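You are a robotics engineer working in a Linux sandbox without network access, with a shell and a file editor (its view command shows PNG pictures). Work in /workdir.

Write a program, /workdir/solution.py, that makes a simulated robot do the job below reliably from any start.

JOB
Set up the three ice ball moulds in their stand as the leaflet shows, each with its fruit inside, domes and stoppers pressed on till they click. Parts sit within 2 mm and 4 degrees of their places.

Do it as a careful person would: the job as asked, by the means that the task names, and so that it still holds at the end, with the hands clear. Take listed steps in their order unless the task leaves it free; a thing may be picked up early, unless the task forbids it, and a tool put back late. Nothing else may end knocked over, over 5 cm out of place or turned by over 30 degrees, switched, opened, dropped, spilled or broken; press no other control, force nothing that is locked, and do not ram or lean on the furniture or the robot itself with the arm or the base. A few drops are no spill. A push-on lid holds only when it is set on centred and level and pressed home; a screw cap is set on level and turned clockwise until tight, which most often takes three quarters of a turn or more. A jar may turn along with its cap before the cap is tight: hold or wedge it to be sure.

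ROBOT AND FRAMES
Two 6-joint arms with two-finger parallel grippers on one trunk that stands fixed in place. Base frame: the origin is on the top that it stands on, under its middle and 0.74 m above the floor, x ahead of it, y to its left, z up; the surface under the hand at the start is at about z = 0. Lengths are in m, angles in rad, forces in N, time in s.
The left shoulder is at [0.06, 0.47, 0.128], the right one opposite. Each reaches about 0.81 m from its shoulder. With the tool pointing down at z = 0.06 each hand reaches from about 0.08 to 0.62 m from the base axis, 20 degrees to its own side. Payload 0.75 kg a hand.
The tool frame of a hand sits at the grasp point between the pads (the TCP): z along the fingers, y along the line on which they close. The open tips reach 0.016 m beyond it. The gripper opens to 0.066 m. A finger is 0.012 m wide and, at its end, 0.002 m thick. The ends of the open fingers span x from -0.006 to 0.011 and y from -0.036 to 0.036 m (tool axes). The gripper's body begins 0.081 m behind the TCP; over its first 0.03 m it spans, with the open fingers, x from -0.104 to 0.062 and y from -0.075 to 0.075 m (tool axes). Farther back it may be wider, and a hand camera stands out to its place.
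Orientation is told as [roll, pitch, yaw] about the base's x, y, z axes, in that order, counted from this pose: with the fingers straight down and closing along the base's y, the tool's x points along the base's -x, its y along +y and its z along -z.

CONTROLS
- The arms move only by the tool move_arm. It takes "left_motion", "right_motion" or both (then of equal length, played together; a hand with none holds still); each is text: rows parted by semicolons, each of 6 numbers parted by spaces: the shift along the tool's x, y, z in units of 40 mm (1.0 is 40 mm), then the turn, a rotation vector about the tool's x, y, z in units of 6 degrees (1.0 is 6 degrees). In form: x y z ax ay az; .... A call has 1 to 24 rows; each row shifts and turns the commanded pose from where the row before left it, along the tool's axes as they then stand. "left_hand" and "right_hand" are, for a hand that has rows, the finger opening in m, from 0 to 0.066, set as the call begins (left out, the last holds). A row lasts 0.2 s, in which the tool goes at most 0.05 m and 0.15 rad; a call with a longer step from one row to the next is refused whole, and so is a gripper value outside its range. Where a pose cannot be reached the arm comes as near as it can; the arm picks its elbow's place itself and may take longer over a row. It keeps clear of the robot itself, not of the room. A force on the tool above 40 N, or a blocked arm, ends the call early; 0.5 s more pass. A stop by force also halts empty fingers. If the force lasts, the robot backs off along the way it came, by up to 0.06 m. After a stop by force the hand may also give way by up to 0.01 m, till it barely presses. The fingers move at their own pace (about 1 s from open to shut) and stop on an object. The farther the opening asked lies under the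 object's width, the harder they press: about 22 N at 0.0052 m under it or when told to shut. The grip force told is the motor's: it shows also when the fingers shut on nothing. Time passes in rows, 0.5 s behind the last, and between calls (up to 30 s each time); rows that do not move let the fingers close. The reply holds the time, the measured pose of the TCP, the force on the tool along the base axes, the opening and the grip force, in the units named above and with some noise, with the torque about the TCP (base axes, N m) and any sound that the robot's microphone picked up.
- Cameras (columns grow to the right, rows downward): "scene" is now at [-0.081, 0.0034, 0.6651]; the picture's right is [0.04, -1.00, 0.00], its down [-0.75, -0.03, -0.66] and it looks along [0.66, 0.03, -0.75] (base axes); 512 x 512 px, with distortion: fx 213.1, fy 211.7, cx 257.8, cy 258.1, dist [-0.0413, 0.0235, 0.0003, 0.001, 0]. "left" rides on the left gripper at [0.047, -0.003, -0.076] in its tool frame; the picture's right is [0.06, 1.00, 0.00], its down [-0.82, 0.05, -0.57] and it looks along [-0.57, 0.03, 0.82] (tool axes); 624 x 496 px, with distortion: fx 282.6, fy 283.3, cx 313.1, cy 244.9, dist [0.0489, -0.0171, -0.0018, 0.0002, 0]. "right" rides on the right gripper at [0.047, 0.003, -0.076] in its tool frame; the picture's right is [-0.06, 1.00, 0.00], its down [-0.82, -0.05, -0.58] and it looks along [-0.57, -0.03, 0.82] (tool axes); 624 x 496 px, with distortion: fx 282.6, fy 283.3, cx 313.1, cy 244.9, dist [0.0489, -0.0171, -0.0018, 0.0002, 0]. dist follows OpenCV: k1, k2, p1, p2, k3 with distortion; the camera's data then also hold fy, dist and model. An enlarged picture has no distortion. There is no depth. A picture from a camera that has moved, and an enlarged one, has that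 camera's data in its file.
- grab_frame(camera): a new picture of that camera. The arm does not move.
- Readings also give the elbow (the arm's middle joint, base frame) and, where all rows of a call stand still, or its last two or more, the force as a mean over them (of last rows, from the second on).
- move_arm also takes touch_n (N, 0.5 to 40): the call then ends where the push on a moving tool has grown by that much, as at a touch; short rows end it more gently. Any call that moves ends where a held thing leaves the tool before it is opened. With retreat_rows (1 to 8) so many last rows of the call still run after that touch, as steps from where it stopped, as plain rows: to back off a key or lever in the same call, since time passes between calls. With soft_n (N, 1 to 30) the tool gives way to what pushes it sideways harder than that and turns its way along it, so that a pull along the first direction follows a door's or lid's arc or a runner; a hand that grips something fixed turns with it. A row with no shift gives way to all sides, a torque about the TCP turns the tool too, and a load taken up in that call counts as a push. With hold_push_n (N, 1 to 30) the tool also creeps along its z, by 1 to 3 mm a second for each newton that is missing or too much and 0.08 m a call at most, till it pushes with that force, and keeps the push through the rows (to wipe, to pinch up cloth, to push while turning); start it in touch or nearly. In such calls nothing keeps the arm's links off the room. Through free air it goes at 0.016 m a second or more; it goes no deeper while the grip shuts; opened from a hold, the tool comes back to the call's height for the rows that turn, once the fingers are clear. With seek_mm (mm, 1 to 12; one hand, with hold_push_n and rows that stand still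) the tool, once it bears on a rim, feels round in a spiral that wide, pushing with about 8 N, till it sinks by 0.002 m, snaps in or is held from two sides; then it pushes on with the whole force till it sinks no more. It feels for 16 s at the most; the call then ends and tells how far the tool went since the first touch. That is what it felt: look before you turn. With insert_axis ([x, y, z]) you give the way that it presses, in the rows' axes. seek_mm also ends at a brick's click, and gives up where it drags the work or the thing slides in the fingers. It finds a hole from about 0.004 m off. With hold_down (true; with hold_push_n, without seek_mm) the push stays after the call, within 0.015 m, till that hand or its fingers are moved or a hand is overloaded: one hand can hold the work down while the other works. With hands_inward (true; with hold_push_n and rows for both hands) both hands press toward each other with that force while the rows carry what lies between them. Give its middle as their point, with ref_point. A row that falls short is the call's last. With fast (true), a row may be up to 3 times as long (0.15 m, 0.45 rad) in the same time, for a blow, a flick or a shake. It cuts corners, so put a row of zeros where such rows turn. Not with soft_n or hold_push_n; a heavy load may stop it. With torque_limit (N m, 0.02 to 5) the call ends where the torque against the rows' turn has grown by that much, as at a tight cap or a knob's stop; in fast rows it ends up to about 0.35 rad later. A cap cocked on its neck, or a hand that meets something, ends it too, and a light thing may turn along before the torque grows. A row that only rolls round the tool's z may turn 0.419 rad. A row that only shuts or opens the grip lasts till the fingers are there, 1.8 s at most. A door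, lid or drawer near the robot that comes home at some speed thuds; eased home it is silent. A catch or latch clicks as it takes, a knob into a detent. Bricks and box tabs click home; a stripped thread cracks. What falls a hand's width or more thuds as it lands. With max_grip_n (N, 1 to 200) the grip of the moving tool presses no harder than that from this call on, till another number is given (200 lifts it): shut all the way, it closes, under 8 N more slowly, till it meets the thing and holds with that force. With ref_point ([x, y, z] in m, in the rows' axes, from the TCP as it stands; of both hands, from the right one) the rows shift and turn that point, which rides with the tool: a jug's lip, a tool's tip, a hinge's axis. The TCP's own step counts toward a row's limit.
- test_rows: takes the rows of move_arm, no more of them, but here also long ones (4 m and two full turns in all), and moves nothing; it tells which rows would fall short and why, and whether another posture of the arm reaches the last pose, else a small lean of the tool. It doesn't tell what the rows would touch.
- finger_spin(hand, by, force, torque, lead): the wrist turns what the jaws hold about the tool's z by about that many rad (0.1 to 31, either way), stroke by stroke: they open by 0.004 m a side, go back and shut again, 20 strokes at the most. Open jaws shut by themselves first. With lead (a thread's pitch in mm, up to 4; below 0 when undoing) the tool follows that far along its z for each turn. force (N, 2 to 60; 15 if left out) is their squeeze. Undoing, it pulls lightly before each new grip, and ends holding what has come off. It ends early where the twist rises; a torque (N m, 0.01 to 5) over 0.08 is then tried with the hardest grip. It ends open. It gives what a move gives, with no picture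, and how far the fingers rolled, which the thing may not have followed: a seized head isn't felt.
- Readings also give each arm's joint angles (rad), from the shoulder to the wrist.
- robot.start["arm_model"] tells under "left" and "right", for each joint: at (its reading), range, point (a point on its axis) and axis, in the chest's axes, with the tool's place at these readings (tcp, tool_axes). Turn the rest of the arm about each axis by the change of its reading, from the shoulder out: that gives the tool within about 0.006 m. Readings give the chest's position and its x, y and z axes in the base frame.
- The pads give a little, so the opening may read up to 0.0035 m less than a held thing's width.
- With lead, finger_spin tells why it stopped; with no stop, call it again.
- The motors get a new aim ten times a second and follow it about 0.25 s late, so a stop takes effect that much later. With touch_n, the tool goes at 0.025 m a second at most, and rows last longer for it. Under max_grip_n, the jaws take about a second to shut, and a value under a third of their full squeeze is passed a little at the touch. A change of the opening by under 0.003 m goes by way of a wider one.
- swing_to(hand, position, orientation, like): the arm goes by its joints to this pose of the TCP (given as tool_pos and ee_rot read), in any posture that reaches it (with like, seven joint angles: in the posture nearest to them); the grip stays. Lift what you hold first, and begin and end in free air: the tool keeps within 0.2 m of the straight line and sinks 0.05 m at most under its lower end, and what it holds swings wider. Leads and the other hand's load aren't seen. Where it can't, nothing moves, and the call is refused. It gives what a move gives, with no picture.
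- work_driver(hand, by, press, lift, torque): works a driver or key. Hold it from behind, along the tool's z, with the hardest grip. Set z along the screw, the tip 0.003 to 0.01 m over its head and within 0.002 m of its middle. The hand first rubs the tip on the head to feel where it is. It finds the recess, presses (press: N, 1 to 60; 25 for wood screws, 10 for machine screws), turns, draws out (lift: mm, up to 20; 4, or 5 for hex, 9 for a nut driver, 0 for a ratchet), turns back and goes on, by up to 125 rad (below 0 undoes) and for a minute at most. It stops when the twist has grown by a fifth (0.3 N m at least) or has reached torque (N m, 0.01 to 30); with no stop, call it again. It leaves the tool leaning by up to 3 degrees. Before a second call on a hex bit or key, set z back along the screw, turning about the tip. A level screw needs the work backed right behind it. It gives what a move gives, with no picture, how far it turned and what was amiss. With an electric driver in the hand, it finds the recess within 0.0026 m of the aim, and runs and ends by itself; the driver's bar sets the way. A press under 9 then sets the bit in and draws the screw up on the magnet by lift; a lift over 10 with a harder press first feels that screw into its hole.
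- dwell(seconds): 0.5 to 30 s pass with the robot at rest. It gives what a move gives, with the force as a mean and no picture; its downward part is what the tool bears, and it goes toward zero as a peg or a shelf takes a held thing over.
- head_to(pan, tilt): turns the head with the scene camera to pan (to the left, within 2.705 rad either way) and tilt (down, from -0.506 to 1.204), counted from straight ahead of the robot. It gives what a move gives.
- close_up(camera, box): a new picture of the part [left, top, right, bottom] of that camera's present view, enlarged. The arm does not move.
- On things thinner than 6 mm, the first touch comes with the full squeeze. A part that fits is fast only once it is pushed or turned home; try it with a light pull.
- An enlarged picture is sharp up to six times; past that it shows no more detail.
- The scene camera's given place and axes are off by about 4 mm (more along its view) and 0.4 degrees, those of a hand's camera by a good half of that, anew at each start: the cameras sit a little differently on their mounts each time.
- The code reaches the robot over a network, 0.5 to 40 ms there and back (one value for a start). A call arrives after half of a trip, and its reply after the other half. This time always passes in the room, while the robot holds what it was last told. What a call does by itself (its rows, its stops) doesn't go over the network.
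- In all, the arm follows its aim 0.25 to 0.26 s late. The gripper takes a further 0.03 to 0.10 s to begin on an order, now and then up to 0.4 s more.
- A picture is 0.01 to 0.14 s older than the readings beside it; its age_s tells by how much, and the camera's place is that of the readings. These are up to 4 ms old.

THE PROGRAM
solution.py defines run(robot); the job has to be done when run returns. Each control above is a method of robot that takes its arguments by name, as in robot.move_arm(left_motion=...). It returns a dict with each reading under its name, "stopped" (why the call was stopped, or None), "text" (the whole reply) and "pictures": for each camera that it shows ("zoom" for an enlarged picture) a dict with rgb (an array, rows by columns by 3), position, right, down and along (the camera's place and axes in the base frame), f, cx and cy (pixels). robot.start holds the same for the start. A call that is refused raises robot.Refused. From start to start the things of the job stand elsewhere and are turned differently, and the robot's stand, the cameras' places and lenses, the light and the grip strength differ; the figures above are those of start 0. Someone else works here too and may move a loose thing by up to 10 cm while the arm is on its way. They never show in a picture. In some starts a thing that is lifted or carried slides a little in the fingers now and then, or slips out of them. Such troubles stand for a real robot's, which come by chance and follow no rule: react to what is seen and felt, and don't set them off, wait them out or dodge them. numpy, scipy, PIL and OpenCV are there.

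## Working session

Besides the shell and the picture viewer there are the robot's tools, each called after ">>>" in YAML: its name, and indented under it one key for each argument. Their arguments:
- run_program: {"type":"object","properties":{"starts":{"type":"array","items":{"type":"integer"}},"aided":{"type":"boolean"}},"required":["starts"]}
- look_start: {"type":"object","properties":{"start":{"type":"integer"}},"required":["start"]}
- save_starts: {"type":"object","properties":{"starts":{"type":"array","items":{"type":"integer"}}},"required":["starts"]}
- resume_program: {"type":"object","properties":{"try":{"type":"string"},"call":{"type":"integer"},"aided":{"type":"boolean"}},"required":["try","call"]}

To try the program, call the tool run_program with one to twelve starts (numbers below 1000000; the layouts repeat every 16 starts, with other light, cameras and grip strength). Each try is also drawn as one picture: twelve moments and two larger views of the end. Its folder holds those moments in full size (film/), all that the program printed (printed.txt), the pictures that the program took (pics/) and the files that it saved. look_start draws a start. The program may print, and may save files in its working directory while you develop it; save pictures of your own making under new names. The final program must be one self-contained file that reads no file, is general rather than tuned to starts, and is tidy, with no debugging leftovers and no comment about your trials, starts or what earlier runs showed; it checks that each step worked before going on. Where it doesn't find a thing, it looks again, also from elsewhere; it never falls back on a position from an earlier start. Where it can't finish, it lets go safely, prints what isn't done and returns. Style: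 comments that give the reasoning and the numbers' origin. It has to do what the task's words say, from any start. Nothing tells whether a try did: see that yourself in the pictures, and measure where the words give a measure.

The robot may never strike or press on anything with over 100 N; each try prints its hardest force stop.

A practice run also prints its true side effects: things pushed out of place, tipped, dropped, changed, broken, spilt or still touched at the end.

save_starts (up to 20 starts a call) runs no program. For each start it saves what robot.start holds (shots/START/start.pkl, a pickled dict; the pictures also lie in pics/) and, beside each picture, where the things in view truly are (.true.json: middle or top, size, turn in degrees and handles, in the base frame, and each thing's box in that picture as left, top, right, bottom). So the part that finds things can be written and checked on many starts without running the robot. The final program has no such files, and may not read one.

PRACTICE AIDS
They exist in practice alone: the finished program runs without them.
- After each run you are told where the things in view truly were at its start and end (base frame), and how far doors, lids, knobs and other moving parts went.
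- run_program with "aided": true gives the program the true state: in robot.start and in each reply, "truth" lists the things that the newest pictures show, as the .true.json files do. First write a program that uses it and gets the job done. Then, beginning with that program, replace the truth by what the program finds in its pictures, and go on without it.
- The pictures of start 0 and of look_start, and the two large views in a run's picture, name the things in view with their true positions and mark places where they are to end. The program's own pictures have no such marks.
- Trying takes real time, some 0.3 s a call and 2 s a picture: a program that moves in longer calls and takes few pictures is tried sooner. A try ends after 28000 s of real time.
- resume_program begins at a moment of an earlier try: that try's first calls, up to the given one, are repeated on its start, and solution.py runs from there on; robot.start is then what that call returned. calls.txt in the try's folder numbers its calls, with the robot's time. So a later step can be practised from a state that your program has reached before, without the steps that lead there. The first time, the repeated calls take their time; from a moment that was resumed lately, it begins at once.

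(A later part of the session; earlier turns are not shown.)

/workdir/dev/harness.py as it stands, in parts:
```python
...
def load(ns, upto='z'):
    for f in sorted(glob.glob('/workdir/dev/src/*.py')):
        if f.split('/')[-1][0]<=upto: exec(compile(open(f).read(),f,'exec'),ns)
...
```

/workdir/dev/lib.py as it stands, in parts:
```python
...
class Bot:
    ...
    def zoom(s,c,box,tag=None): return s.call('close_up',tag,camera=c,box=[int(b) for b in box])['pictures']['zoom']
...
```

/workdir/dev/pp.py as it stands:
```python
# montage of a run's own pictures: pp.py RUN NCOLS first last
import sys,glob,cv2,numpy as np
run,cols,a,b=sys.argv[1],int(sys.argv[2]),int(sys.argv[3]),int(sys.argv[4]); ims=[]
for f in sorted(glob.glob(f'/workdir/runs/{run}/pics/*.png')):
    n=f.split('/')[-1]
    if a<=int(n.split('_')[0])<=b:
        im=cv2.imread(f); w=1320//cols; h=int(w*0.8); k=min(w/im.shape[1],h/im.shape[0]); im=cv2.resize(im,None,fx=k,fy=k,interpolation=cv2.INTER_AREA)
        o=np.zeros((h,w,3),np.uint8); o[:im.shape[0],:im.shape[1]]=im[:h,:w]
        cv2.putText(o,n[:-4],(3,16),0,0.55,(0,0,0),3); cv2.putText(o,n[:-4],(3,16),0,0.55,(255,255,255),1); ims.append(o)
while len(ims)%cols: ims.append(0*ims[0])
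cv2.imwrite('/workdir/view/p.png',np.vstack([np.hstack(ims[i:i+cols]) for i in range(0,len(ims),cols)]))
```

View /workdir/view/p.png

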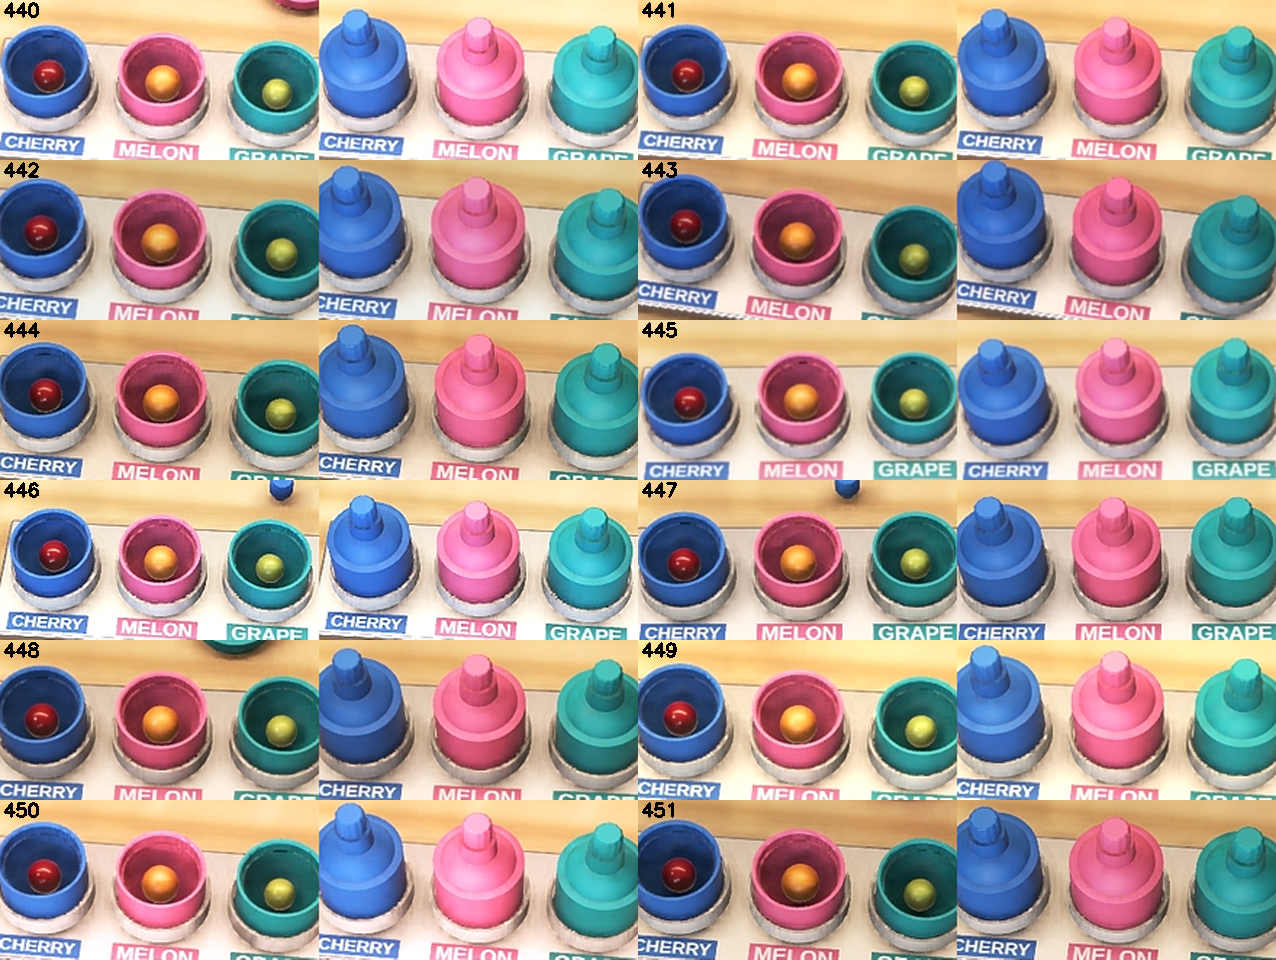

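>>> run_program:
  starts: [452,453,454,455,1716,2325,3942,4551,5208,6313,7418,8523]

```text
start 452: the program ran to its end; ended at 597 s after 410 calls; force stops 0; side effects: none; picture: runs/046_start452/film.png
truly, at the start (base frame, m): mould cup middle [0.183, 0.119, 0.018], turned -15.0 degrees; cherry middle [0.39, 0.106, 0.011], turned 136.0 degrees; mould cup middle [0.44, 0.338, 0.018], turned -88.0 degrees; melon ball middle [0.344, 0.262, 0.023], turned 112.0 degrees; mould cup middle [0.191, 0.373, 0.027], turned 70.0 degrees; green grape middle [0.222, 0.291, 0.021], turned -24.0 degrees; mould dome middle [0.428, -0.36, 0.026], turned -18.0 degrees; mould stopper middle [0.319, -0.215, 0.023], turned -41.0 degrees; mould dome middle [0.198, -0.311, 0.028], turned 29.0 degrees; mould stopper middle [0.436, -0.01, 0.012], turned -141.0 degrees; mould dome middle [0.21, -0.162, 0.029], turned -16.0 degrees; mould stopper middle [0.442, -0.195, 0.012], turned 34.0 degrees; dome board middle [0.315, -0.235, 0.01], turned -94.0 degrees; ice mould stand middle [0.28, 0.05, 0.012], turned -90.0 degrees; fruit board middle [0.311, 0.318, 0.007], turned -79.0 degrees; ice ball moulds leaflet middle [0.605, 0.088, 0.133], turned -88.0 degrees
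truly, at the end (base frame, m): mould cup middle [0.285, 0.127, 0.028], turned -1.0 degrees; cherry middle [0.286, 0.126, 0.027], turned 136.0 degrees; mould cup middle [0.285, 0.051, 0.028], turned -163.0 degrees; melon ball middle [0.285, 0.051, 0.028], turned 82.0 degrees; mould cup middle [0.286, -0.026, 0.028], turned 133.0 degrees; green grape middle [0.284, -0.026, 0.026], turned -65.0 degrees; mould dome middle [0.285, 0.127, 0.06], turned 56.0 degrees; mould stopper middle [0.285, 0.127, 0.083], turned -57.0 degrees; mould dome middle [0.285, 0.051, 0.06], turned -104.0 degrees; mould stopper middle [0.285, 0.051, 0.083], turned -1.0 degrees; mould dome middle [0.286, -0.026, 0.06], turned -101.0 degrees; mould stopper middle [0.286, -0.026, 0.083], turned 156.0 degrees; fruit board middle [0.311, 0.318, 0.007], turned -79.0 degrees; dome board middle [0.315, -0.235, 0.01], turned -94.0 degrees; checked tea towel middle [0.267, 0.699, 0.019], its own corners [[0.354, 0.665, 0.01], [0.28, 0.741, 0.001], [0.174, 0.782, 0.001], [0.284, 0.634, 0.042]], 20% lying open; cocktail napkin middle [0.105, 0.698, 0.015], its own corners [[0.082, 0.72, 0.004], [0.071, 0.82, 0.001], [0.094, 0.636, 0.033], [0.187, 0.652, 0.001]], 32% lying open
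Looking again: the pink stopper has moved.
All three moulds are set up.

start 453: the program ran to its end; ended at 563 s after 389 calls; force stops 0; side effects: none; picture: runs/046_start453/film.png
truly, at the start (base frame, m): mould cup middle [0.207, 0.253, 0.023], turned -145.0 degrees; cherry middle [0.239, 0.36, 0.022], turned -9.0 degrees; mould cup middle [0.272, 0.473, 0.018], turned -34.0 degrees; melon ball middle [0.202, 0.104, 0.012], turned 73.0 degrees; mould cup middle [0.315, 0.231, 0.029], turned 144.0 degrees; green grape middle [0.183, 0.17, 0.01], turned 103.0 degrees; mould dome middle [0.4, -0.364, 0.028], turned -151.0 degrees; mould stopper middle [0.241, -0.11, 0.012], turned 43.0 degrees; mould dome middle [0.407, -0.236, 0.032], turned 63.0 degrees; mould stopper middle [0.193, -0.017, 0.012], turned 166.0 degrees; mould dome middle [0.207, -0.219, 0.021], turned 64.0 degrees; mould stopper middle [0.366, 0.062, 0.012], turned 79.0 degrees; dome board middle [0.341, -0.238, 0.01], turned -93.0 degrees; ice mould stand middle [0.28, 0.05, 0.012], turned -90.0 degrees; fruit board middle [0.336, 0.308, 0.007], turned -93.0 degrees; ice ball moulds leaflet middle [0.613, 0.082, 0.133], turned -90.0 degrees
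truly, at the end (base frame, m): mould cup middle [0.285, 0.126, 0.028], turned -131.0 degrees; cherry middle [0.285, 0.126, 0.027], turned 19.0 degrees; mould cup middle [0.285, 0.051, 0.028], turned -141.0 degrees; mould cup middle [0.285, -0.026, 0.028], turned 101.0 degrees; mould dome middle [0.285, 0.126, 0.06], turned 19.0 degrees; mould stopper middle [0.285, 0.126, 0.083], turned 102.0 degrees; mould dome middle [0.285, 0.051, 0.06], turned 106.0 degrees; mould stopper middle [0.285, 0.051, 0.083], turned 166.0 degrees; mould dome middle [0.285, -0.026, 0.06], turned 65.0 degrees; mould stopper middle [0.285, -0.026, 0.083], turned 138.0 degrees; fruit board middle [0.337, 0.308, 0.007], turned -93.0 degrees; dome board middle [0.341, -0.238, 0.01], turned -93.0 degrees; checked tea towel middle [0.267, 0.7, 0.019], its own corners [[0.354, 0.665, 0.01], [0.28, 0.741, 0.001], [0.174, 0.782, 0.001], [0.284, 0.634, 0.042]], 20% lying open; cocktail napkin middle [0.105, 0.698, 0.015], its own corners [[0.082, 0.72, 0.004], [0.071, 0.82, 0.001], [0.094, 0.636, 0.033], [0.187, 0.652, 0.001]], 32% lying open
All three moulds are set up.

start 454: the program ran to its end; ended at 555 s after 383 calls; force stops 0; side effects: none; picture: runs/046_start454/film.png
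truly, at the start (base frame, m): mould cup middle [0.27, 0.475, 0.018], turned -90.0 degrees; cherry middle [0.088, 0.199, 0.011], turned 27.0 degrees; mould cup middle [0.305, 0.164, 0.018], turned -16.0 degrees; melon ball middle [0.244, 0.4, 0.023], turned -127.0 degrees; mould cup middle [0.098, 0.338, 0.018], turned -37.0 degrees; green grape middle [0.27, 0.352, 0.021], turned -174.0 degrees; mould dome middle [0.085, -0.293, 0.021], turned 154.0 degrees; mould stopper middle [0.17, -0.33, 0.023], turned -96.0 degrees; mould dome middle [0.3, -0.133, 0.032], turned 44.0 degrees; mould stopper middle [0.152, -0.249, 0.023], turned -26.0 degrees; mould dome middle [0.103, -0.188, 0.028], turned 158.0 degrees; mould stopper middle [0.342, 0.04, 0.012], turned 125.0 degrees; ice mould stand middle [0.18, 0.05, 0.012], turned -90.0 degrees; ice ball moulds leaflet middle [0.504, 0.068, 0.133], turned -89.0 degrees; dome board middle [0.22, -0.226, 0.01], turned -84.0 degrees; fruit board middle [0.228, 0.318, 0.007], turned -90.0 degrees
truly, at the end (base frame, m): mould cup middle [0.185, 0.127, 0.028], turned -138.0 degrees; mould cup middle [0.185, 0.051, 0.028], turned -2.0 degrees; melon ball middle [0.185, 0.051, 0.028], turned -129.0 degrees; mould cup middle [0.185, -0.025, 0.028], turned -24.0 degrees; green grape middle [0.185, -0.025, 0.026], turned 138.0 degrees; mould dome middle [0.185, 0.127, 0.06], turned -102.0 degrees; mould stopper middle [0.185, 0.127, 0.083], turned 38.0 degrees; mould dome middle [0.185, 0.051, 0.06], turned 74.0 degrees; mould stopper middle [0.185, 0.051, 0.083], turned 120.0 degrees; mould dome middle [0.185, -0.025, 0.06], turned 62.0 degrees; mould stopper middle [0.185, -0.025, 0.083], turned 108.0 degrees; fruit board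 middle [0.228, 0.318, 0.007], turned -90.0 degrees; dome board middle [0.22, -0.226, 0.01], turned -84.0 degrees; checked tea towel middle [0.167, 0.7, 0.019], its own corners [[0.254, 0.665, 0.01], [0.18, 0.741, 0.001], [0.074, 0.782, 0.001], [0.184, 0.634, 0.042]], 20% lying open; ice ball moulds leaflet middle [0.504, 0.068, 0.133], turned -89.0 degrees
All three moulds are set up.

start 455: the program ran to its end; ended at 652 s after 445 calls; force stops 0; side effects: none; picture: runs/046_start455/film.png
truly, at the start (base frame, m): mould cup middle [0.339, 0.295, 0.029], turned -151.0 degrees; cherry middle [0.256, 0.328, 0.022], turned 8.0 degrees; mould cup middle [0.4, 0.067, 0.018], turned 42.0 degrees; melon ball middle [0.178, 0.299, 0.012], turned 101.0 degrees; mould cup middle [0.233, 0.449, 0.024], turned 145.0 degrees; green grape middle [0.331, 0.472, 0.01], turned -83.0 degrees; mould dome middle [0.411, -0.364, 0.021], turned 95.0 degrees; mould stopper middle [0.446, -0.123, 0.009], turned -86.0 degrees; mould dome middle [0.456, -0.279, 0.021], turned 162.0 degrees; mould stopper middle [0.356, -0.367, 0.012], turned -33.0 degrees; mould dome middle [0.341, -0.261, 0.032], turned 41.0 degrees; mould stopper middle [0.189, -0.03, 0.012], turned 32.0 degrees; dome board middle [0.325, -0.218, 0.01], turned -90.0 degrees; ice mould stand middle [0.28, 0.05, 0.012], turned -90.0 degrees; fruit board middle [0.319, 0.311, 0.007], turned -93.0 degrees; ice ball moulds leaflet middle [0.583, 0.021, 0.133], turned -85.0 degrees
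truly, at the end (base frame, m): mould cup middle [0.285, 0.126, 0.028], turned 178.0 degrees; cherry middle [0.285, 0.126, 0.027], turned -6.0 degrees; mould cup middle [0.285, 0.051, 0.028], turned 42.0 degrees; mould cup middle [0.285, -0.026, 0.028], turned 31.0 degrees; mould dome middle [0.285, 0.126, 0.06], turned 125.0 degrees; mould stopper middle [0.285, 0.126, 0.083], turned 118.0 degrees; mould dome middle [0.285, 0.051, 0.06], turned -170.0 degrees; mould stopper middle [0.285, 0.051, 0.083], turned 11.0 degrees; mould dome middle [0.285, -0.026, 0.06], turned 55.0 degrees; mould stopper middle [0.285, -0.026, 0.083], turned 17.0 degrees; fruit board middle [0.319, 0.311, 0.007], turned -93.0 degrees; dome board middle [0.325, -0.218, 0.01], turned -90.0 degrees; checked tea towel middle [0.267, 0.699, 0.019], its own corners [[0.354, 0.665, 0.01], [0.28, 0.741, 0.001], [0.174, 0.782, 0.001], [0.284, 0.634, 0.042]], 20% lying open; cocktail napkin middle [0.105, 0.698, 0.015], its own corners [[0.082, 0.72, 0.004], [0.071, 0.82, 0.001], [0.094, 0.636, 0.033], [0.187, 0.652, 0.001]], 32% lying open
Looking again: the teal cup has moved.
Looking again: the melon ball is not where it was seen.
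Looking again: the melon ball is not where it was seen.
All three moulds are set up.

start 1716: the program ran to its end; ended at 553 s after 389 calls; force stops 0; side effects: none; picture: runs/046_start1716/film.png
truly, at the start (base frame, m): mould cup middle [0.183, 0.119, 0.018], turned -15.0 degrees; cherry middle [0.39, 0.106, 0.011], turned 136.0 degrees; mould cup middle [0.44, 0.338, 0.018], turned -88.0 degrees; melon ball middle [0.344, 0.262, 0.023], turned 112.0 degrees; mould cup middle [0.191, 0.373, 0.027], turned 70.0 degrees; green grape middle [0.222, 0.291, 0.021], turned -24.0 degrees; mould dome middle [0.428, -0.36, 0.026], turned -18.0 degrees; mould stopper middle [0.319, -0.215, 0.023], turned -41.0 degrees; mould dome middle [0.198, -0.311, 0.028], turned 29.0 degrees; mould stopper middle [0.436, -0.01, 0.012], turned -141.0 degrees; mould dome middle [0.21, -0.161, 0.029], turned -16.0 degrees; mould stopper middle [0.442, -0.195, 0.012], turned 34.0 degrees; dome board middle [0.315, -0.235, 0.01], turned -94.0 degrees; ice mould stand middle [0.28, 0.05, 0.012], turned -90.0 degrees; fruit board middle [0.311, 0.318, 0.007], turned -79.0 degrees; ice ball moulds leaflet middle [0.605, 0.088, 0.133], turned -88.0 degrees
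truly, at the end (base frame, m): mould cup middle [0.285, 0.127, 0.028], turned 1.0 degrees; cherry middle [0.285, 0.127, 0.027], turned 137.0 degrees; mould cup middle [0.285, 0.051, 0.028], turned -163.0 degrees; melon ball middle [0.285, 0.051, 0.028], turned 82.0 degrees; mould cup middle [0.285, -0.025, 0.028], turned 135.0 degrees; green grape middle [0.284, -0.026, 0.026], turned -70.0 degrees; mould dome middle [0.285, 0.127, 0.06], turned 72.0 degrees; mould stopper middle [0.285, 0.127, 0.083], turned -130.0 degrees; mould dome middle [0.285, 0.051, 0.06], turned -104.0 degrees; mould stopper middle [0.285, 0.051, 0.083], turned -125.0 degrees; mould dome middle [0.285, -0.025, 0.06], turned -100.0 degrees; mould stopper middle [0.285, -0.025, 0.083], turned 108.0 degrees; fruit board middle [0.311, 0.318, 0.007], turned -79.0 degrees; dome board middle [0.315, -0.235, 0.01], turned -94.0 degrees; checked tea towel middle [0.267, 0.7, 0.019], its own corners [[0.354, 0.665, 0.01], [0.28, 0.741, 0.001], [0.174, 0.782, 0.001], [0.284, 0.634, 0.042]], 20% lying open; cocktail napkin middle [0.105, 0.698, 0.015], its own corners [[0.082, 0.72, 0.004], [0.071, 0.82, 0.001], [0.094, 0.636, 0.033], [0.187, 0.652, 0.001]], 32% lying open
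All three moulds are set up.

start 2325: the program ran to its end; ended at 536 s after 384 calls; force stops 0; side effects: none; picture: runs/046_start2325/film.png
truly, at the start (base frame, m): mould cup middle [0.207, 0.253, 0.023], turned -145.0 degrees; cherry middle [0.239, 0.36, 0.022], turned -9.0 degrees; mould cup middle [0.272, 0.473, 0.018], turned -34.0 degrees; melon ball middle [0.202, 0.104, 0.012], turned 73.0 degrees; mould cup middle [0.315, 0.231, 0.029], turned 144.0 degrees; green grape middle [0.183, 0.17, 0.01], turned 103.0 degrees; mould dome middle [0.4, -0.364, 0.028], turned -151.0 degrees; mould stopper middle [0.241, -0.11, 0.012], turned 43.0 degrees; mould dome middle [0.407, -0.236, 0.032], turned 63.0 degrees; mould stopper middle [0.193, -0.017, 0.012], turned 166.0 degrees; mould dome middle [0.207, -0.219, 0.021], turned 64.0 degrees; mould stopper middle [0.366, 0.062, 0.012], turned 79.0 degrees; ice mould stand middle [0.28, 0.05, 0.012], turned -90.0 degrees; fruit board middle [0.336, 0.308, 0.007], turned -93.0 degrees; dome board middle [0.341, -0.238, 0.01], turned -93.0 degrees; ice ball moulds leaflet middle [0.613, 0.082, 0.133], turned -90.0 degrees
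truly, at the end (base frame, m): mould cup middle [0.286, 0.126, 0.028], turned -116.0 degrees; cherry middle [0.286, 0.125, 0.027], turned 16.0 degrees; mould cup middle [0.285, 0.05, 0.028], turned -110.0 degrees; mould cup middle [0.285, -0.026, 0.028], turned 114.0 degrees; mould dome middle [0.286, 0.126, 0.06], turned 18.0 degrees; mould stopper middle [0.286, 0.126, 0.083], turned 27.0 degrees; mould dome middle [0.285, 0.05, 0.06], turned 107.0 degrees; mould stopper middle [0.285, 0.05, 0.083], turned 121.0 degrees; mould dome middle [0.285, -0.026, 0.06], turned 63.0 degrees; mould stopper middle [0.285, -0.026, 0.083], turned 138.0 degrees; fruit board middle [0.336, 0.308, 0.007], turned -93.0 degrees; dome board middle [0.341, -0.238, 0.01], turned -93.0 degrees; checked tea towel middle [0.267, 0.7, 0.019], its own corners [[0.354, 0.665, 0.01], [0.28, 0.741, 0.001], [0.174, 0.782, 0.001], [0.284, 0.634, 0.042]], 20% lying open; cocktail napkin middle [0.105, 0.698, 0.015], its own corners [[0.082, 0.72, 0.004], [0.071, 0.82, 0.001], [0.094, 0.636, 0.033], [0.187, 0.652, 0.001]], 32% lying open; ice mould stand middle [0.28, 0.05, 0.012], turned -90.0 degrees
All three moulds are set up.

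start 3942: the program ran to its end; ended at 567 s after 391 calls; force stops 0; side effects: none; picture: runs/046_start3942/film.png
truly, at the start (base frame, m): mould cup middle [0.27, 0.475, 0.018], turned -90.0 degrees; cherry middle [0.088, 0.199, 0.011], turned 27.0 degrees; mould cup middle [0.305, 0.164, 0.018], turned -16.0 degrees; melon ball middle [0.245, 0.4, 0.023], turned -127.0 degrees; mould cup middle [0.098, 0.337, 0.018], turned -37.0 degrees; green grape middle [0.27, 0.352, 0.021], turned -174.0 degrees; mould dome middle [0.085, -0.293, 0.021], turned 154.0 degrees; mould stopper middle [0.17, -0.33, 0.023], turned -96.0 degrees; mould dome middle [0.3, -0.133, 0.032], turned 44.0 degrees; mould stopper middle [0.152, -0.249, 0.023], turned -26.0 degrees; mould dome middle [0.103, -0.188, 0.028], turned 158.0 degrees; mould stopper middle [0.342, 0.04, 0.012], turned 125.0 degrees; ice mould stand middle [0.18, 0.05, 0.012], turned -90.0 degrees; ice ball moulds leaflet middle [0.504, 0.067, 0.133], turned -89.0 degrees; fruit board middle [0.228, 0.318, 0.007], turned -90.0 degrees; dome board middle [0.22, -0.226, 0.01], turned -84.0 degrees
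truly, at the end (base frame, m): mould cup middle [0.185, 0.126, 0.028], turned -169.0 degrees; mould cup middle [0.185, 0.051, 0.028], turned 13.0 degrees; mould cup middle [0.186, -0.026, 0.028], turned -38.0 degrees; mould dome middle [0.185, 0.126, 0.06], turned -102.0 degrees; mould stopper middle [0.185, 0.126, 0.083], turned 177.0 degrees; mould dome middle [0.185, 0.051, 0.06], turned 58.0 degrees; mould stopper middle [0.185, 0.051, 0.083], turned 122.0 degrees; mould dome middle [0.186, -0.026, 0.06], turned 64.0 degrees; mould stopper middle [0.186, -0.026, 0.083], turned 125.0 degrees; fruit board middle [0.228, 0.318, 0.007], turned -90.0 degrees; dome board middle [0.22, -0.226, 0.01], turned -84.0 degrees; checked tea towel middle [0.167, 0.699, 0.019], its own corners [[0.254, 0.665, 0.01], [0.18, 0.741, 0.001], [0.074, 0.782, 0.001], [0.184, 0.634, 0.042]], 20% lying open; ice ball moulds leaflet middle [0.504, 0.067, 0.133], turned -89.0 degrees
All three moulds are set up.

start 4551: the program ran to its end; ended at 604 s after 423 calls; force stops 0; side effects: none; picture: runs/046_start4551/film.png
truly, at the start (base frame, m): mould cup middle [0.339, 0.295, 0.029], turned -151.0 degrees; cherry middle [0.256, 0.328, 0.022], turned 8.0 degrees; mould cup middle [0.4, 0.067, 0.018], turned 42.0 degrees; melon ball middle [0.178, 0.299, 0.012], turned 101.0 degrees; mould cup middle [0.233, 0.449, 0.024], turned 145.0 degrees; green grape middle [0.331, 0.472, 0.01], turned -83.0 degrees; mould dome middle [0.411, -0.364, 0.021], turned 95.0 degrees; mould stopper middle [0.446, -0.123, 0.009], turned -86.0 degrees; mould dome middle [0.456, -0.279, 0.021], turned 162.0 degrees; mould stopper middle [0.356, -0.367, 0.012], turned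 -33.0 degrees; mould dome middle [0.341, -0.261, 0.032], turned 41.0 degrees; mould stopper middle [0.189, -0.03, 0.012], turned 32.0 degrees; dome board middle [0.325, -0.218, 0.01], turned -90.0 degrees; ice mould stand middle [0.28, 0.05, 0.012], turned -90.0 degrees; fruit board middle [0.319, 0.311, 0.007], turned -93.0 degrees; ice ball moulds leaflet middle [0.583, 0.022, 0.133], turned -85.0 degrees
truly, at the end (base frame, m): mould cup middle [0.285, 0.126, 0.028], turned 178.0 degrees; cherry middle [0.285, 0.127, 0.027], turned 7.0 degrees; mould cup middle [0.285, 0.05, 0.028], turned 26.0 degrees; mould cup middle [0.285, -0.026, 0.028], turned 55.0 degrees; green grape middle [0.285, -0.025, 0.026], turned -144.0 degrees; mould dome middle [0.285, 0.126, 0.06], turned 125.0 degrees; mould stopper middle [0.285, 0.126, 0.083], turned -46.0 degrees; mould dome middle [0.285, 0.05, 0.06], turned -171.0 degrees; mould stopper middle [0.285, 0.05, 0.083], turned 28.0 degrees; mould dome middle [0.285, -0.026, 0.06], turned 55.0 degrees; mould stopper middle [0.285, -0.026, 0.083], turned 47.0 degrees; fruit board middle [0.319, 0.311, 0.007], turned -93.0 degrees; dome board middle [0.325, -0.218, 0.01], turned -90.0 degrees; checked tea towel middle [0.267, 0.7, 0.019], its own corners [[0.354, 0.665, 0.01], [0.28, 0.741, 0.001], [0.174, 0.782, 0.001], [0.284, 0.634, 0.042]], 20% lying open; cocktail napkin middle [0.105, 0.698, 0.015], its own corners [[0.082, 0.72, 0.004], [0.071, 0.82, 0.001], [0.094, 0.636, 0.033], [0.187, 0.652, 0.001]], 32% lying open
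All three moulds are set up.

start 5208: the program ran to its end; ended at 601 s after 419 calls; force stops 0; side effects: none; picture: runs/046_start5208/film.png
truly, at the start (base frame, m): mould cup middle [0.19, 0.362, 0.018], turned -66.0 degrees; cherry middle [0.437, 0.437, 0.011], turned -17.0 degrees; mould cup middle [0.421, 0.266, 0.029], turned 70.0 degrees; melon ball middle [0.198, 0.266, 0.012], turned 62.0 degrees; mould cup middle [0.27, 0.424, 0.029], turned -92.0 degrees; green grape middle [0.4, 0.074, 0.01], turned 167.0 degrees; mould dome middle [0.212, -0.252, 0.028], turned -14.0 degrees; mould stopper middle [0.175, 0.088, 0.012], turned 149.0 degrees; mould dome middle [0.396, -0.042, 0.021], turned -157.0 degrees; mould stopper middle [0.425, -0.116, 0.012], turned 14.0 degrees; mould dome middle [0.394, -0.32, 0.032], turned 68.0 degrees; mould stopper middle [0.428, 0.023, 0.012], turned 174.0 degrees; ice mould stand middle [0.28, 0.05, 0.012], turned -90.0 degrees; ice ball moulds leaflet middle [0.578, 0.034, 0.133], turned -90.0 degrees; dome board middle [0.332, -0.244, 0.01], turned -104.0 degrees; fruit board middle [0.325, 0.318, 0.007], turned -90.0 degrees
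truly, at the end (base frame, m): mould cup middle [0.285, 0.126, 0.028], turned -97.0 degrees; cherry middle [0.285, 0.126, 0.027], turned -94.0 degrees; mould cup middle [0.286, 0.05, 0.028], turned 100.0 degrees; mould cup middle [0.285, -0.026, 0.028], turned -105.0 degrees; green grape middle [0.285, -0.024, 0.026], turned -177.0 degrees; mould dome middle [0.285, 0.126, 0.06], turned -119.0 degrees; mould stopper middle [0.285, 0.126, 0.083], turned 164.0 degrees; mould dome middle [0.286, 0.05, 0.06], turned -142.0 degrees; mould stopper middle [0.286, 0.05, 0.083], turned 105.0 degrees; mould dome middle [0.285, -0.026, 0.06], turned 113.0 degrees; mould stopper middle [0.285, -0.026, 0.083], turned -158.0 degrees; fruit board middle [0.325, 0.318, 0.007], turned -90.0 degrees; dome board middle [0.332, -0.244, 0.01], turned -104.0 degrees; checked tea towel middle [0.267, 0.699, 0.019], its own corners [[0.354, 0.665, 0.01], [0.28, 0.741, 0.001], [0.174, 0.782, 0.001], [0.284, 0.634, 0.042]], 20% lying open; cocktail napkin middle [0.105, 0.698, 0.015], its own corners [[0.082, 0.72, 0.004], [0.071, 0.82, 0.001], [0.094, 0.636, 0.033], [0.187, 0.652, 0.001]], 32% lying open
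All three moulds are set up.

start 6313: the program ran to its end; ended at 638 s after 454 calls; force stops 0; side effects: none; picture: runs/046_start6313/film.png
truly, at the start (base frame, m): mould cup middle [0.202, 0.414, 0.024], turned -157.0 degrees; cherry middle [0.187, 0.202, 0.011], turned -145.0 degrees; mould cup middle [0.398, 0.13, 0.018], turned 77.0 degrees; melon ball middle [0.286, 0.27, 0.023], turned -61.0 degrees; mould cup middle [0.42, 0.354, 0.029], turned -114.0 degrees; green grape middle [0.404, 0.459, 0.01], turned -17.0 degrees; mould dome middle [0.354, -0.361, 0.028], turned 92.0 degrees; mould stopper middle [0.27, -0.137, 0.023], turned -92.0 degrees; mould dome middle [0.167, -0.336, 0.026], turned 142.0 degrees; mould stopper middle [0.45, -0.326, 0.012], turned 10.0 degrees; mould dome middle [0.175, -0.158, 0.027], turned 54.0 degrees; mould stopper middle [0.414, -0.032, 0.012], turned -90.0 degrees; dome board middle [0.291, -0.232, 0.01], turned -93.0 degrees; ice mould stand middle [0.28, 0.05, 0.012], turned -90.0 degrees; fruit board middle [0.325, 0.312, 0.007], turned -90.0 degrees; ice ball moulds leaflet middle [0.582, 0.054, 0.133], turned -89.0 degrees
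truly, at the end (base frame, m): mould cup middle [0.285, 0.126, 0.028], turned 145.0 degrees; mould cup middle [0.285, 0.05, 0.028], turned 77.0 degrees; melon ball middle [0.286, 0.05, 0.028], turned -17.0 degrees; mould cup middle [0.285, -0.025, 0.028], turned -144.0 degrees; green grape middle [0.285, -0.025, 0.026], turned -92.0 degrees; mould dome middle [0.285, 0.126, 0.06], turned -118.0 degrees; mould stopper middle [0.285, 0.126, 0.083], turned -78.0 degrees; mould dome middle [0.285, 0.05, 0.06], turned -26.0 degrees; mould stopper middle [0.286, 0.049, 0.083], turned -17.0 degrees; mould dome middle [0.285, -0.025, 0.06], turned -50.0 degrees; mould stopper middle [0.285, -0.025, 0.083], turned -14.0 degrees; fruit board middle [0.325, 0.312, 0.007], turned -90.0 degrees; dome board middle [0.291, -0.232, 0.01], turned -93.0 degrees; checked tea towel middle [0.267, 0.699, 0.019], its own corners [[0.354, 0.665, 0.01], [0.28, 0.741, 0.001], [0.174, 0.782, 0.001], [0.284, 0.634, 0.042]], 20% lying open; cocktail napkin middle [0.105, 0.698, 0.015], its own corners [[0.082, 0.72, 0.004], [0.071, 0.82, 0.001], [0.094, 0.636, 0.033], [0.187, 0.652, 0.001]], 32% lying open
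Looking again: the pink stopper is not where it was seen.
All three moulds are set up.

start 7418: the program ran to its end; ended at 570 s after 397 calls; force stops 0; side effects: none; picture: runs/046_start7418/film.png
truly, at the start (base frame, m): mould cup middle [0.4, 0.343, 0.024], turned 78.0 degrees; cherry middle [0.345, 0.178, 0.011], turned 77.0 degrees; mould cup middle [0.282, 0.328, 0.029], turned 26.0 degrees; melon ball middle [0.175, 0.401, 0.023], turned -13.0 degrees; mould cup middle [0.136, 0.277, 0.018], turned 25.0 degrees; green grape middle [0.358, 0.47, 0.01], turned 96.0 degrees; mould dome middle [0.124, -0.194, 0.021], turned -49.0 degrees; mould stopper middle [0.362, -0.266, 0.023], turned 136.0 degrees; mould dome middle [0.346, -0.198, 0.032], turned -87.0 degrees; mould stopper middle [0.19, -0.26, 0.023], turned -70.0 degrees; mould dome middle [0.375, 0.055, 0.021], turned -168.0 degrees; mould stopper middle [0.122, -0.098, 0.012], turned 64.0 degrees; ice mould stand middle [0.23, 0.05, 0.012], turned -90.0 degrees; ice ball moulds leaflet middle [0.552, 0.083, 0.133], turned -92.0 degrees; fruit board middle [0.275, 0.318, 0.007], turned -90.0 degrees; dome board middle [0.275, -0.218, 0.01], turned -90.0 degrees
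truly, at the end (base frame, m): mould cup middle [0.235, 0.126, 0.028], turned 138.0 degrees; cherry middle [0.236, 0.126, 0.027], turned 91.0 degrees; mould cup middle [0.235, 0.051, 0.028], turned 11.0 degrees; mould cup middle [0.235, -0.025, 0.028], turned 9.0 degrees; green grape middle [0.235, -0.025, 0.026], turned 20.0 degrees; mould dome middle [0.235, 0.126, 0.06], turned -95.0 degrees; mould stopper middle [0.235, 0.126, 0.083], turned -151.0 degrees; mould dome middle [0.235, 0.051, 0.06], turned -55.0 degrees; mould stopper middle [0.235, 0.051, 0.083], turned -102.0 degrees; mould dome middle [0.235, -0.025, 0.06], turned 176.0 degrees; mould stopper middle [0.235, -0.025, 0.083], turned -12.0 degrees; fruit board middle [0.275, 0.318, 0.007], turned -90.0 degrees; dome board middle [0.275, -0.218, 0.01], turned -90.0 degrees; checked tea towel middle [0.217, 0.7, 0.019], its own corners [[0.304, 0.665, 0.01], [0.23, 0.741, 0.001], [0.124, 0.782, 0.001], [0.234, 0.634, 0.042]], 20% lying open; ice ball moulds leaflet middle [0.552, 0.083, 0.133], turned -92.0 degrees
Looking again: the blue cup slipped out of the fingers.
Looking again: the pink cup has moved.
All three moulds are set up.

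start 8523: the program ran to its end; ended at 547 s after 380 calls; force stops 0; side effects: none; picture: runs/046_start8523/film.png
truly, at the start (base frame, m): mould cup middle [0.143, 0.35, 0.018], turned -16.0 degrees; cherry middle [0.399, 0.408, 0.011], turned -19.0 degrees; mould cup middle [0.241, 0.44, 0.026], turned -141.0 degrees; melon ball middle [0.191, 0.182, 0.012], turned -174.0 degrees; mould cup middle [0.35, 0.069, 0.018], turned 53.0 degrees; green grape middle [0.139, 0.27, 0.01], turned -71.0 degrees; mould dome middle [0.382, -0.325, 0.027], turned 19.0 degrees; mould stopper middle [0.225, -0.358, 0.012], turned 41.0 degrees; mould dome middle [0.121, -0.092, 0.021], turned -146.0 degrees; mould stopper middle [0.222, -0.115, 0.023], turned 38.0 degrees; mould dome middle [0.275, -0.181, 0.032], turned -171.0 degrees; mould stopper middle [0.294, -0.281, 0.023], turned -127.0 degrees; ice mould stand middle [0.23, 0.05, 0.012], turned -90.0 degrees; dome board middle [0.275, -0.218, 0.01], turned -90.0 degrees; ice ball moulds leaflet middle [0.514, 0.045, 0.133], turned -93.0 degrees; fruit board middle [0.275, 0.318, 0.007], turned -90.0 degrees
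truly, at the end (base frame, m): mould cup middle [0.234, 0.127, 0.028], turned -18.0 degrees; cherry middle [0.234, 0.127, 0.027], turned -81.0 degrees; mould cup middle [0.235, 0.051, 0.028], turned 69.0 degrees; mould cup middle [0.235, -0.025, 0.028], turned 68.0 degrees; mould dome middle [0.234, 0.127, 0.06], turned 102.0 degrees; mould stopper middle [0.234, 0.127, 0.083], turned 10.0 degrees; mould dome middle [0.235, 0.051, 0.06], turned -146.0 degrees; mould stopper middle [0.235, 0.051, 0.083], turned 40.0 degrees; mould dome middle [0.235, -0.025, 0.06], turned -160.0 degrees; mould stopper middle [0.235, -0.025, 0.083], turned -96.0 degrees; fruit board middle [0.275, 0.318, 0.007], turned -90.0 degrees; dome board middle [0.275, -0.218, 0.01], turned -90.0 degrees; checked tea towel middle [0.217, 0.7, 0.019], its own corners [[0.304, 0.665, 0.01], [0.23, 0.741, 0.001], [0.124, 0.782, 0.001], [0.234, 0.634, 0.042]], 20% lying open; cocktail napkin middle [0.055, 0.698, 0.015], its own corners [[0.032, 0.72, 0.004], [0.021, 0.82, 0.001], [0.044, 0.636, 0.033], [0.137, 0.652, 0.001]], 32% lying open
All three moulds are set up.
```

```bash
cd /workdir; python3 dev/fr.py 046
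```

```text
(no output)
```

View /workdir/view/p.png

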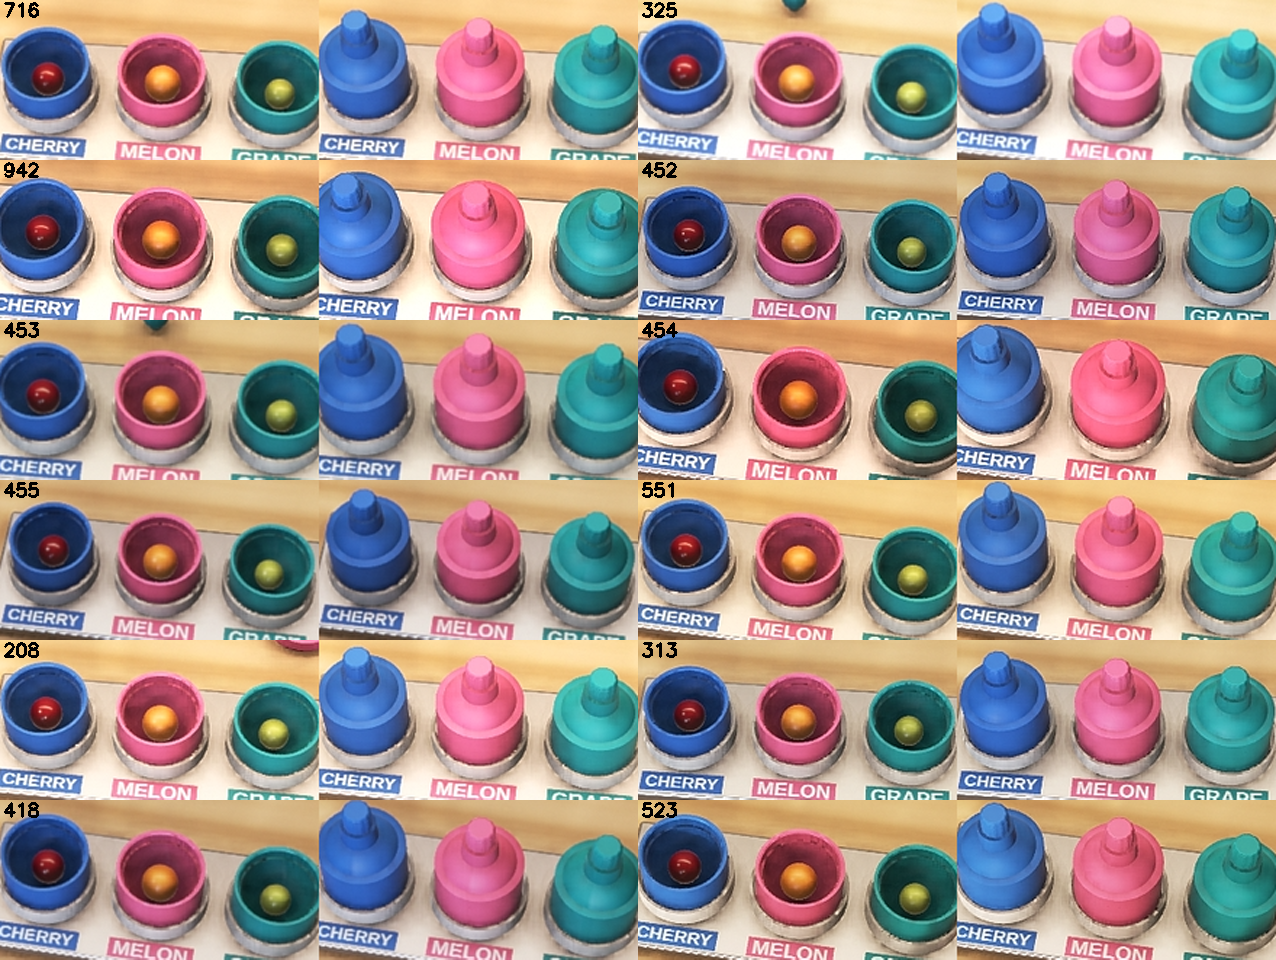

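```bash
cd /workdir; python3 - <<'E'
import glob,json
for run in ('046_start455',):
    out=[]
    for j in sorted(glob.glob(f'runs/{run}/pics/*zoom.json')):
        d=json.load(open(j)); n=int(j.split('/')[-1][:3])
        if 150<n<330: out.append(f"{n}:"+('S' if d['position'][2]>0.55 else '[%.2f %.2f %.2f]'%tuple(d['position'])))
    print(' '.join(out))
E
```

```text
151:[0.31 -0.00 0.14] 159:[0.31 0.00 0.17] 163:S 164:S 165:S 166:S 170:[0.26 -0.06 0.18] 172:S 173:S 174:S 175:S 178:[0.22 0.36 0.16] 182:[0.22 0.35 0.13] 186:[0.22 0.36 0.13] 191:[0.26 0.16 0.16] 193:[0.26 0.16 0.14] 198:[0.26 0.16 0.18] 200:S 201:S 202:S 203:S 207:[0.26 0.16 0.17] 209:S 210:S 211:S 212:S 216:[0.26 0.08 0.16] 218:S 219:S 220:S 221:S 224:[0.14 0.32 0.15] 227:[0.14 0.32 0.12] 232:[0.14 0.32 0.12] 236:[0.26 0.08 0.15] 238:[0.26 0.08 0.14] 244:[0.26 0.08 0.18] 246:S 247:S 248:S 249:S 252:[0.28 0.47 0.16] 255:[0.28 0.47 0.11] 260:[0.28 0.47 0.12] 265:[0.26 0.03 0.14] 268:[0.26 0.02 0.13] 270:[0.26 0.02 0.13] 275:[0.27 0.02 0.17] 277:S 278:S 279:S 280:S 283:[0.34 -0.43 0.16] 287:[0.35 -0.42 0.12] 291:[0.36 -0.41 0.13] 296:[0.26 0.06 0.16] 298:[0.26 0.06 0.15] 309:S 310:S 311:S 312:S 315:[0.39 -0.31 0.17] 319:[0.40 -0.30 0.13] 323:[0.40 -0.30 0.14] 328:[0.25 0.00 0.17]
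```

```bash
cd /workdir; python3 dev/pp.py 046_start455 4 198 224
```

```text
(no output)
```

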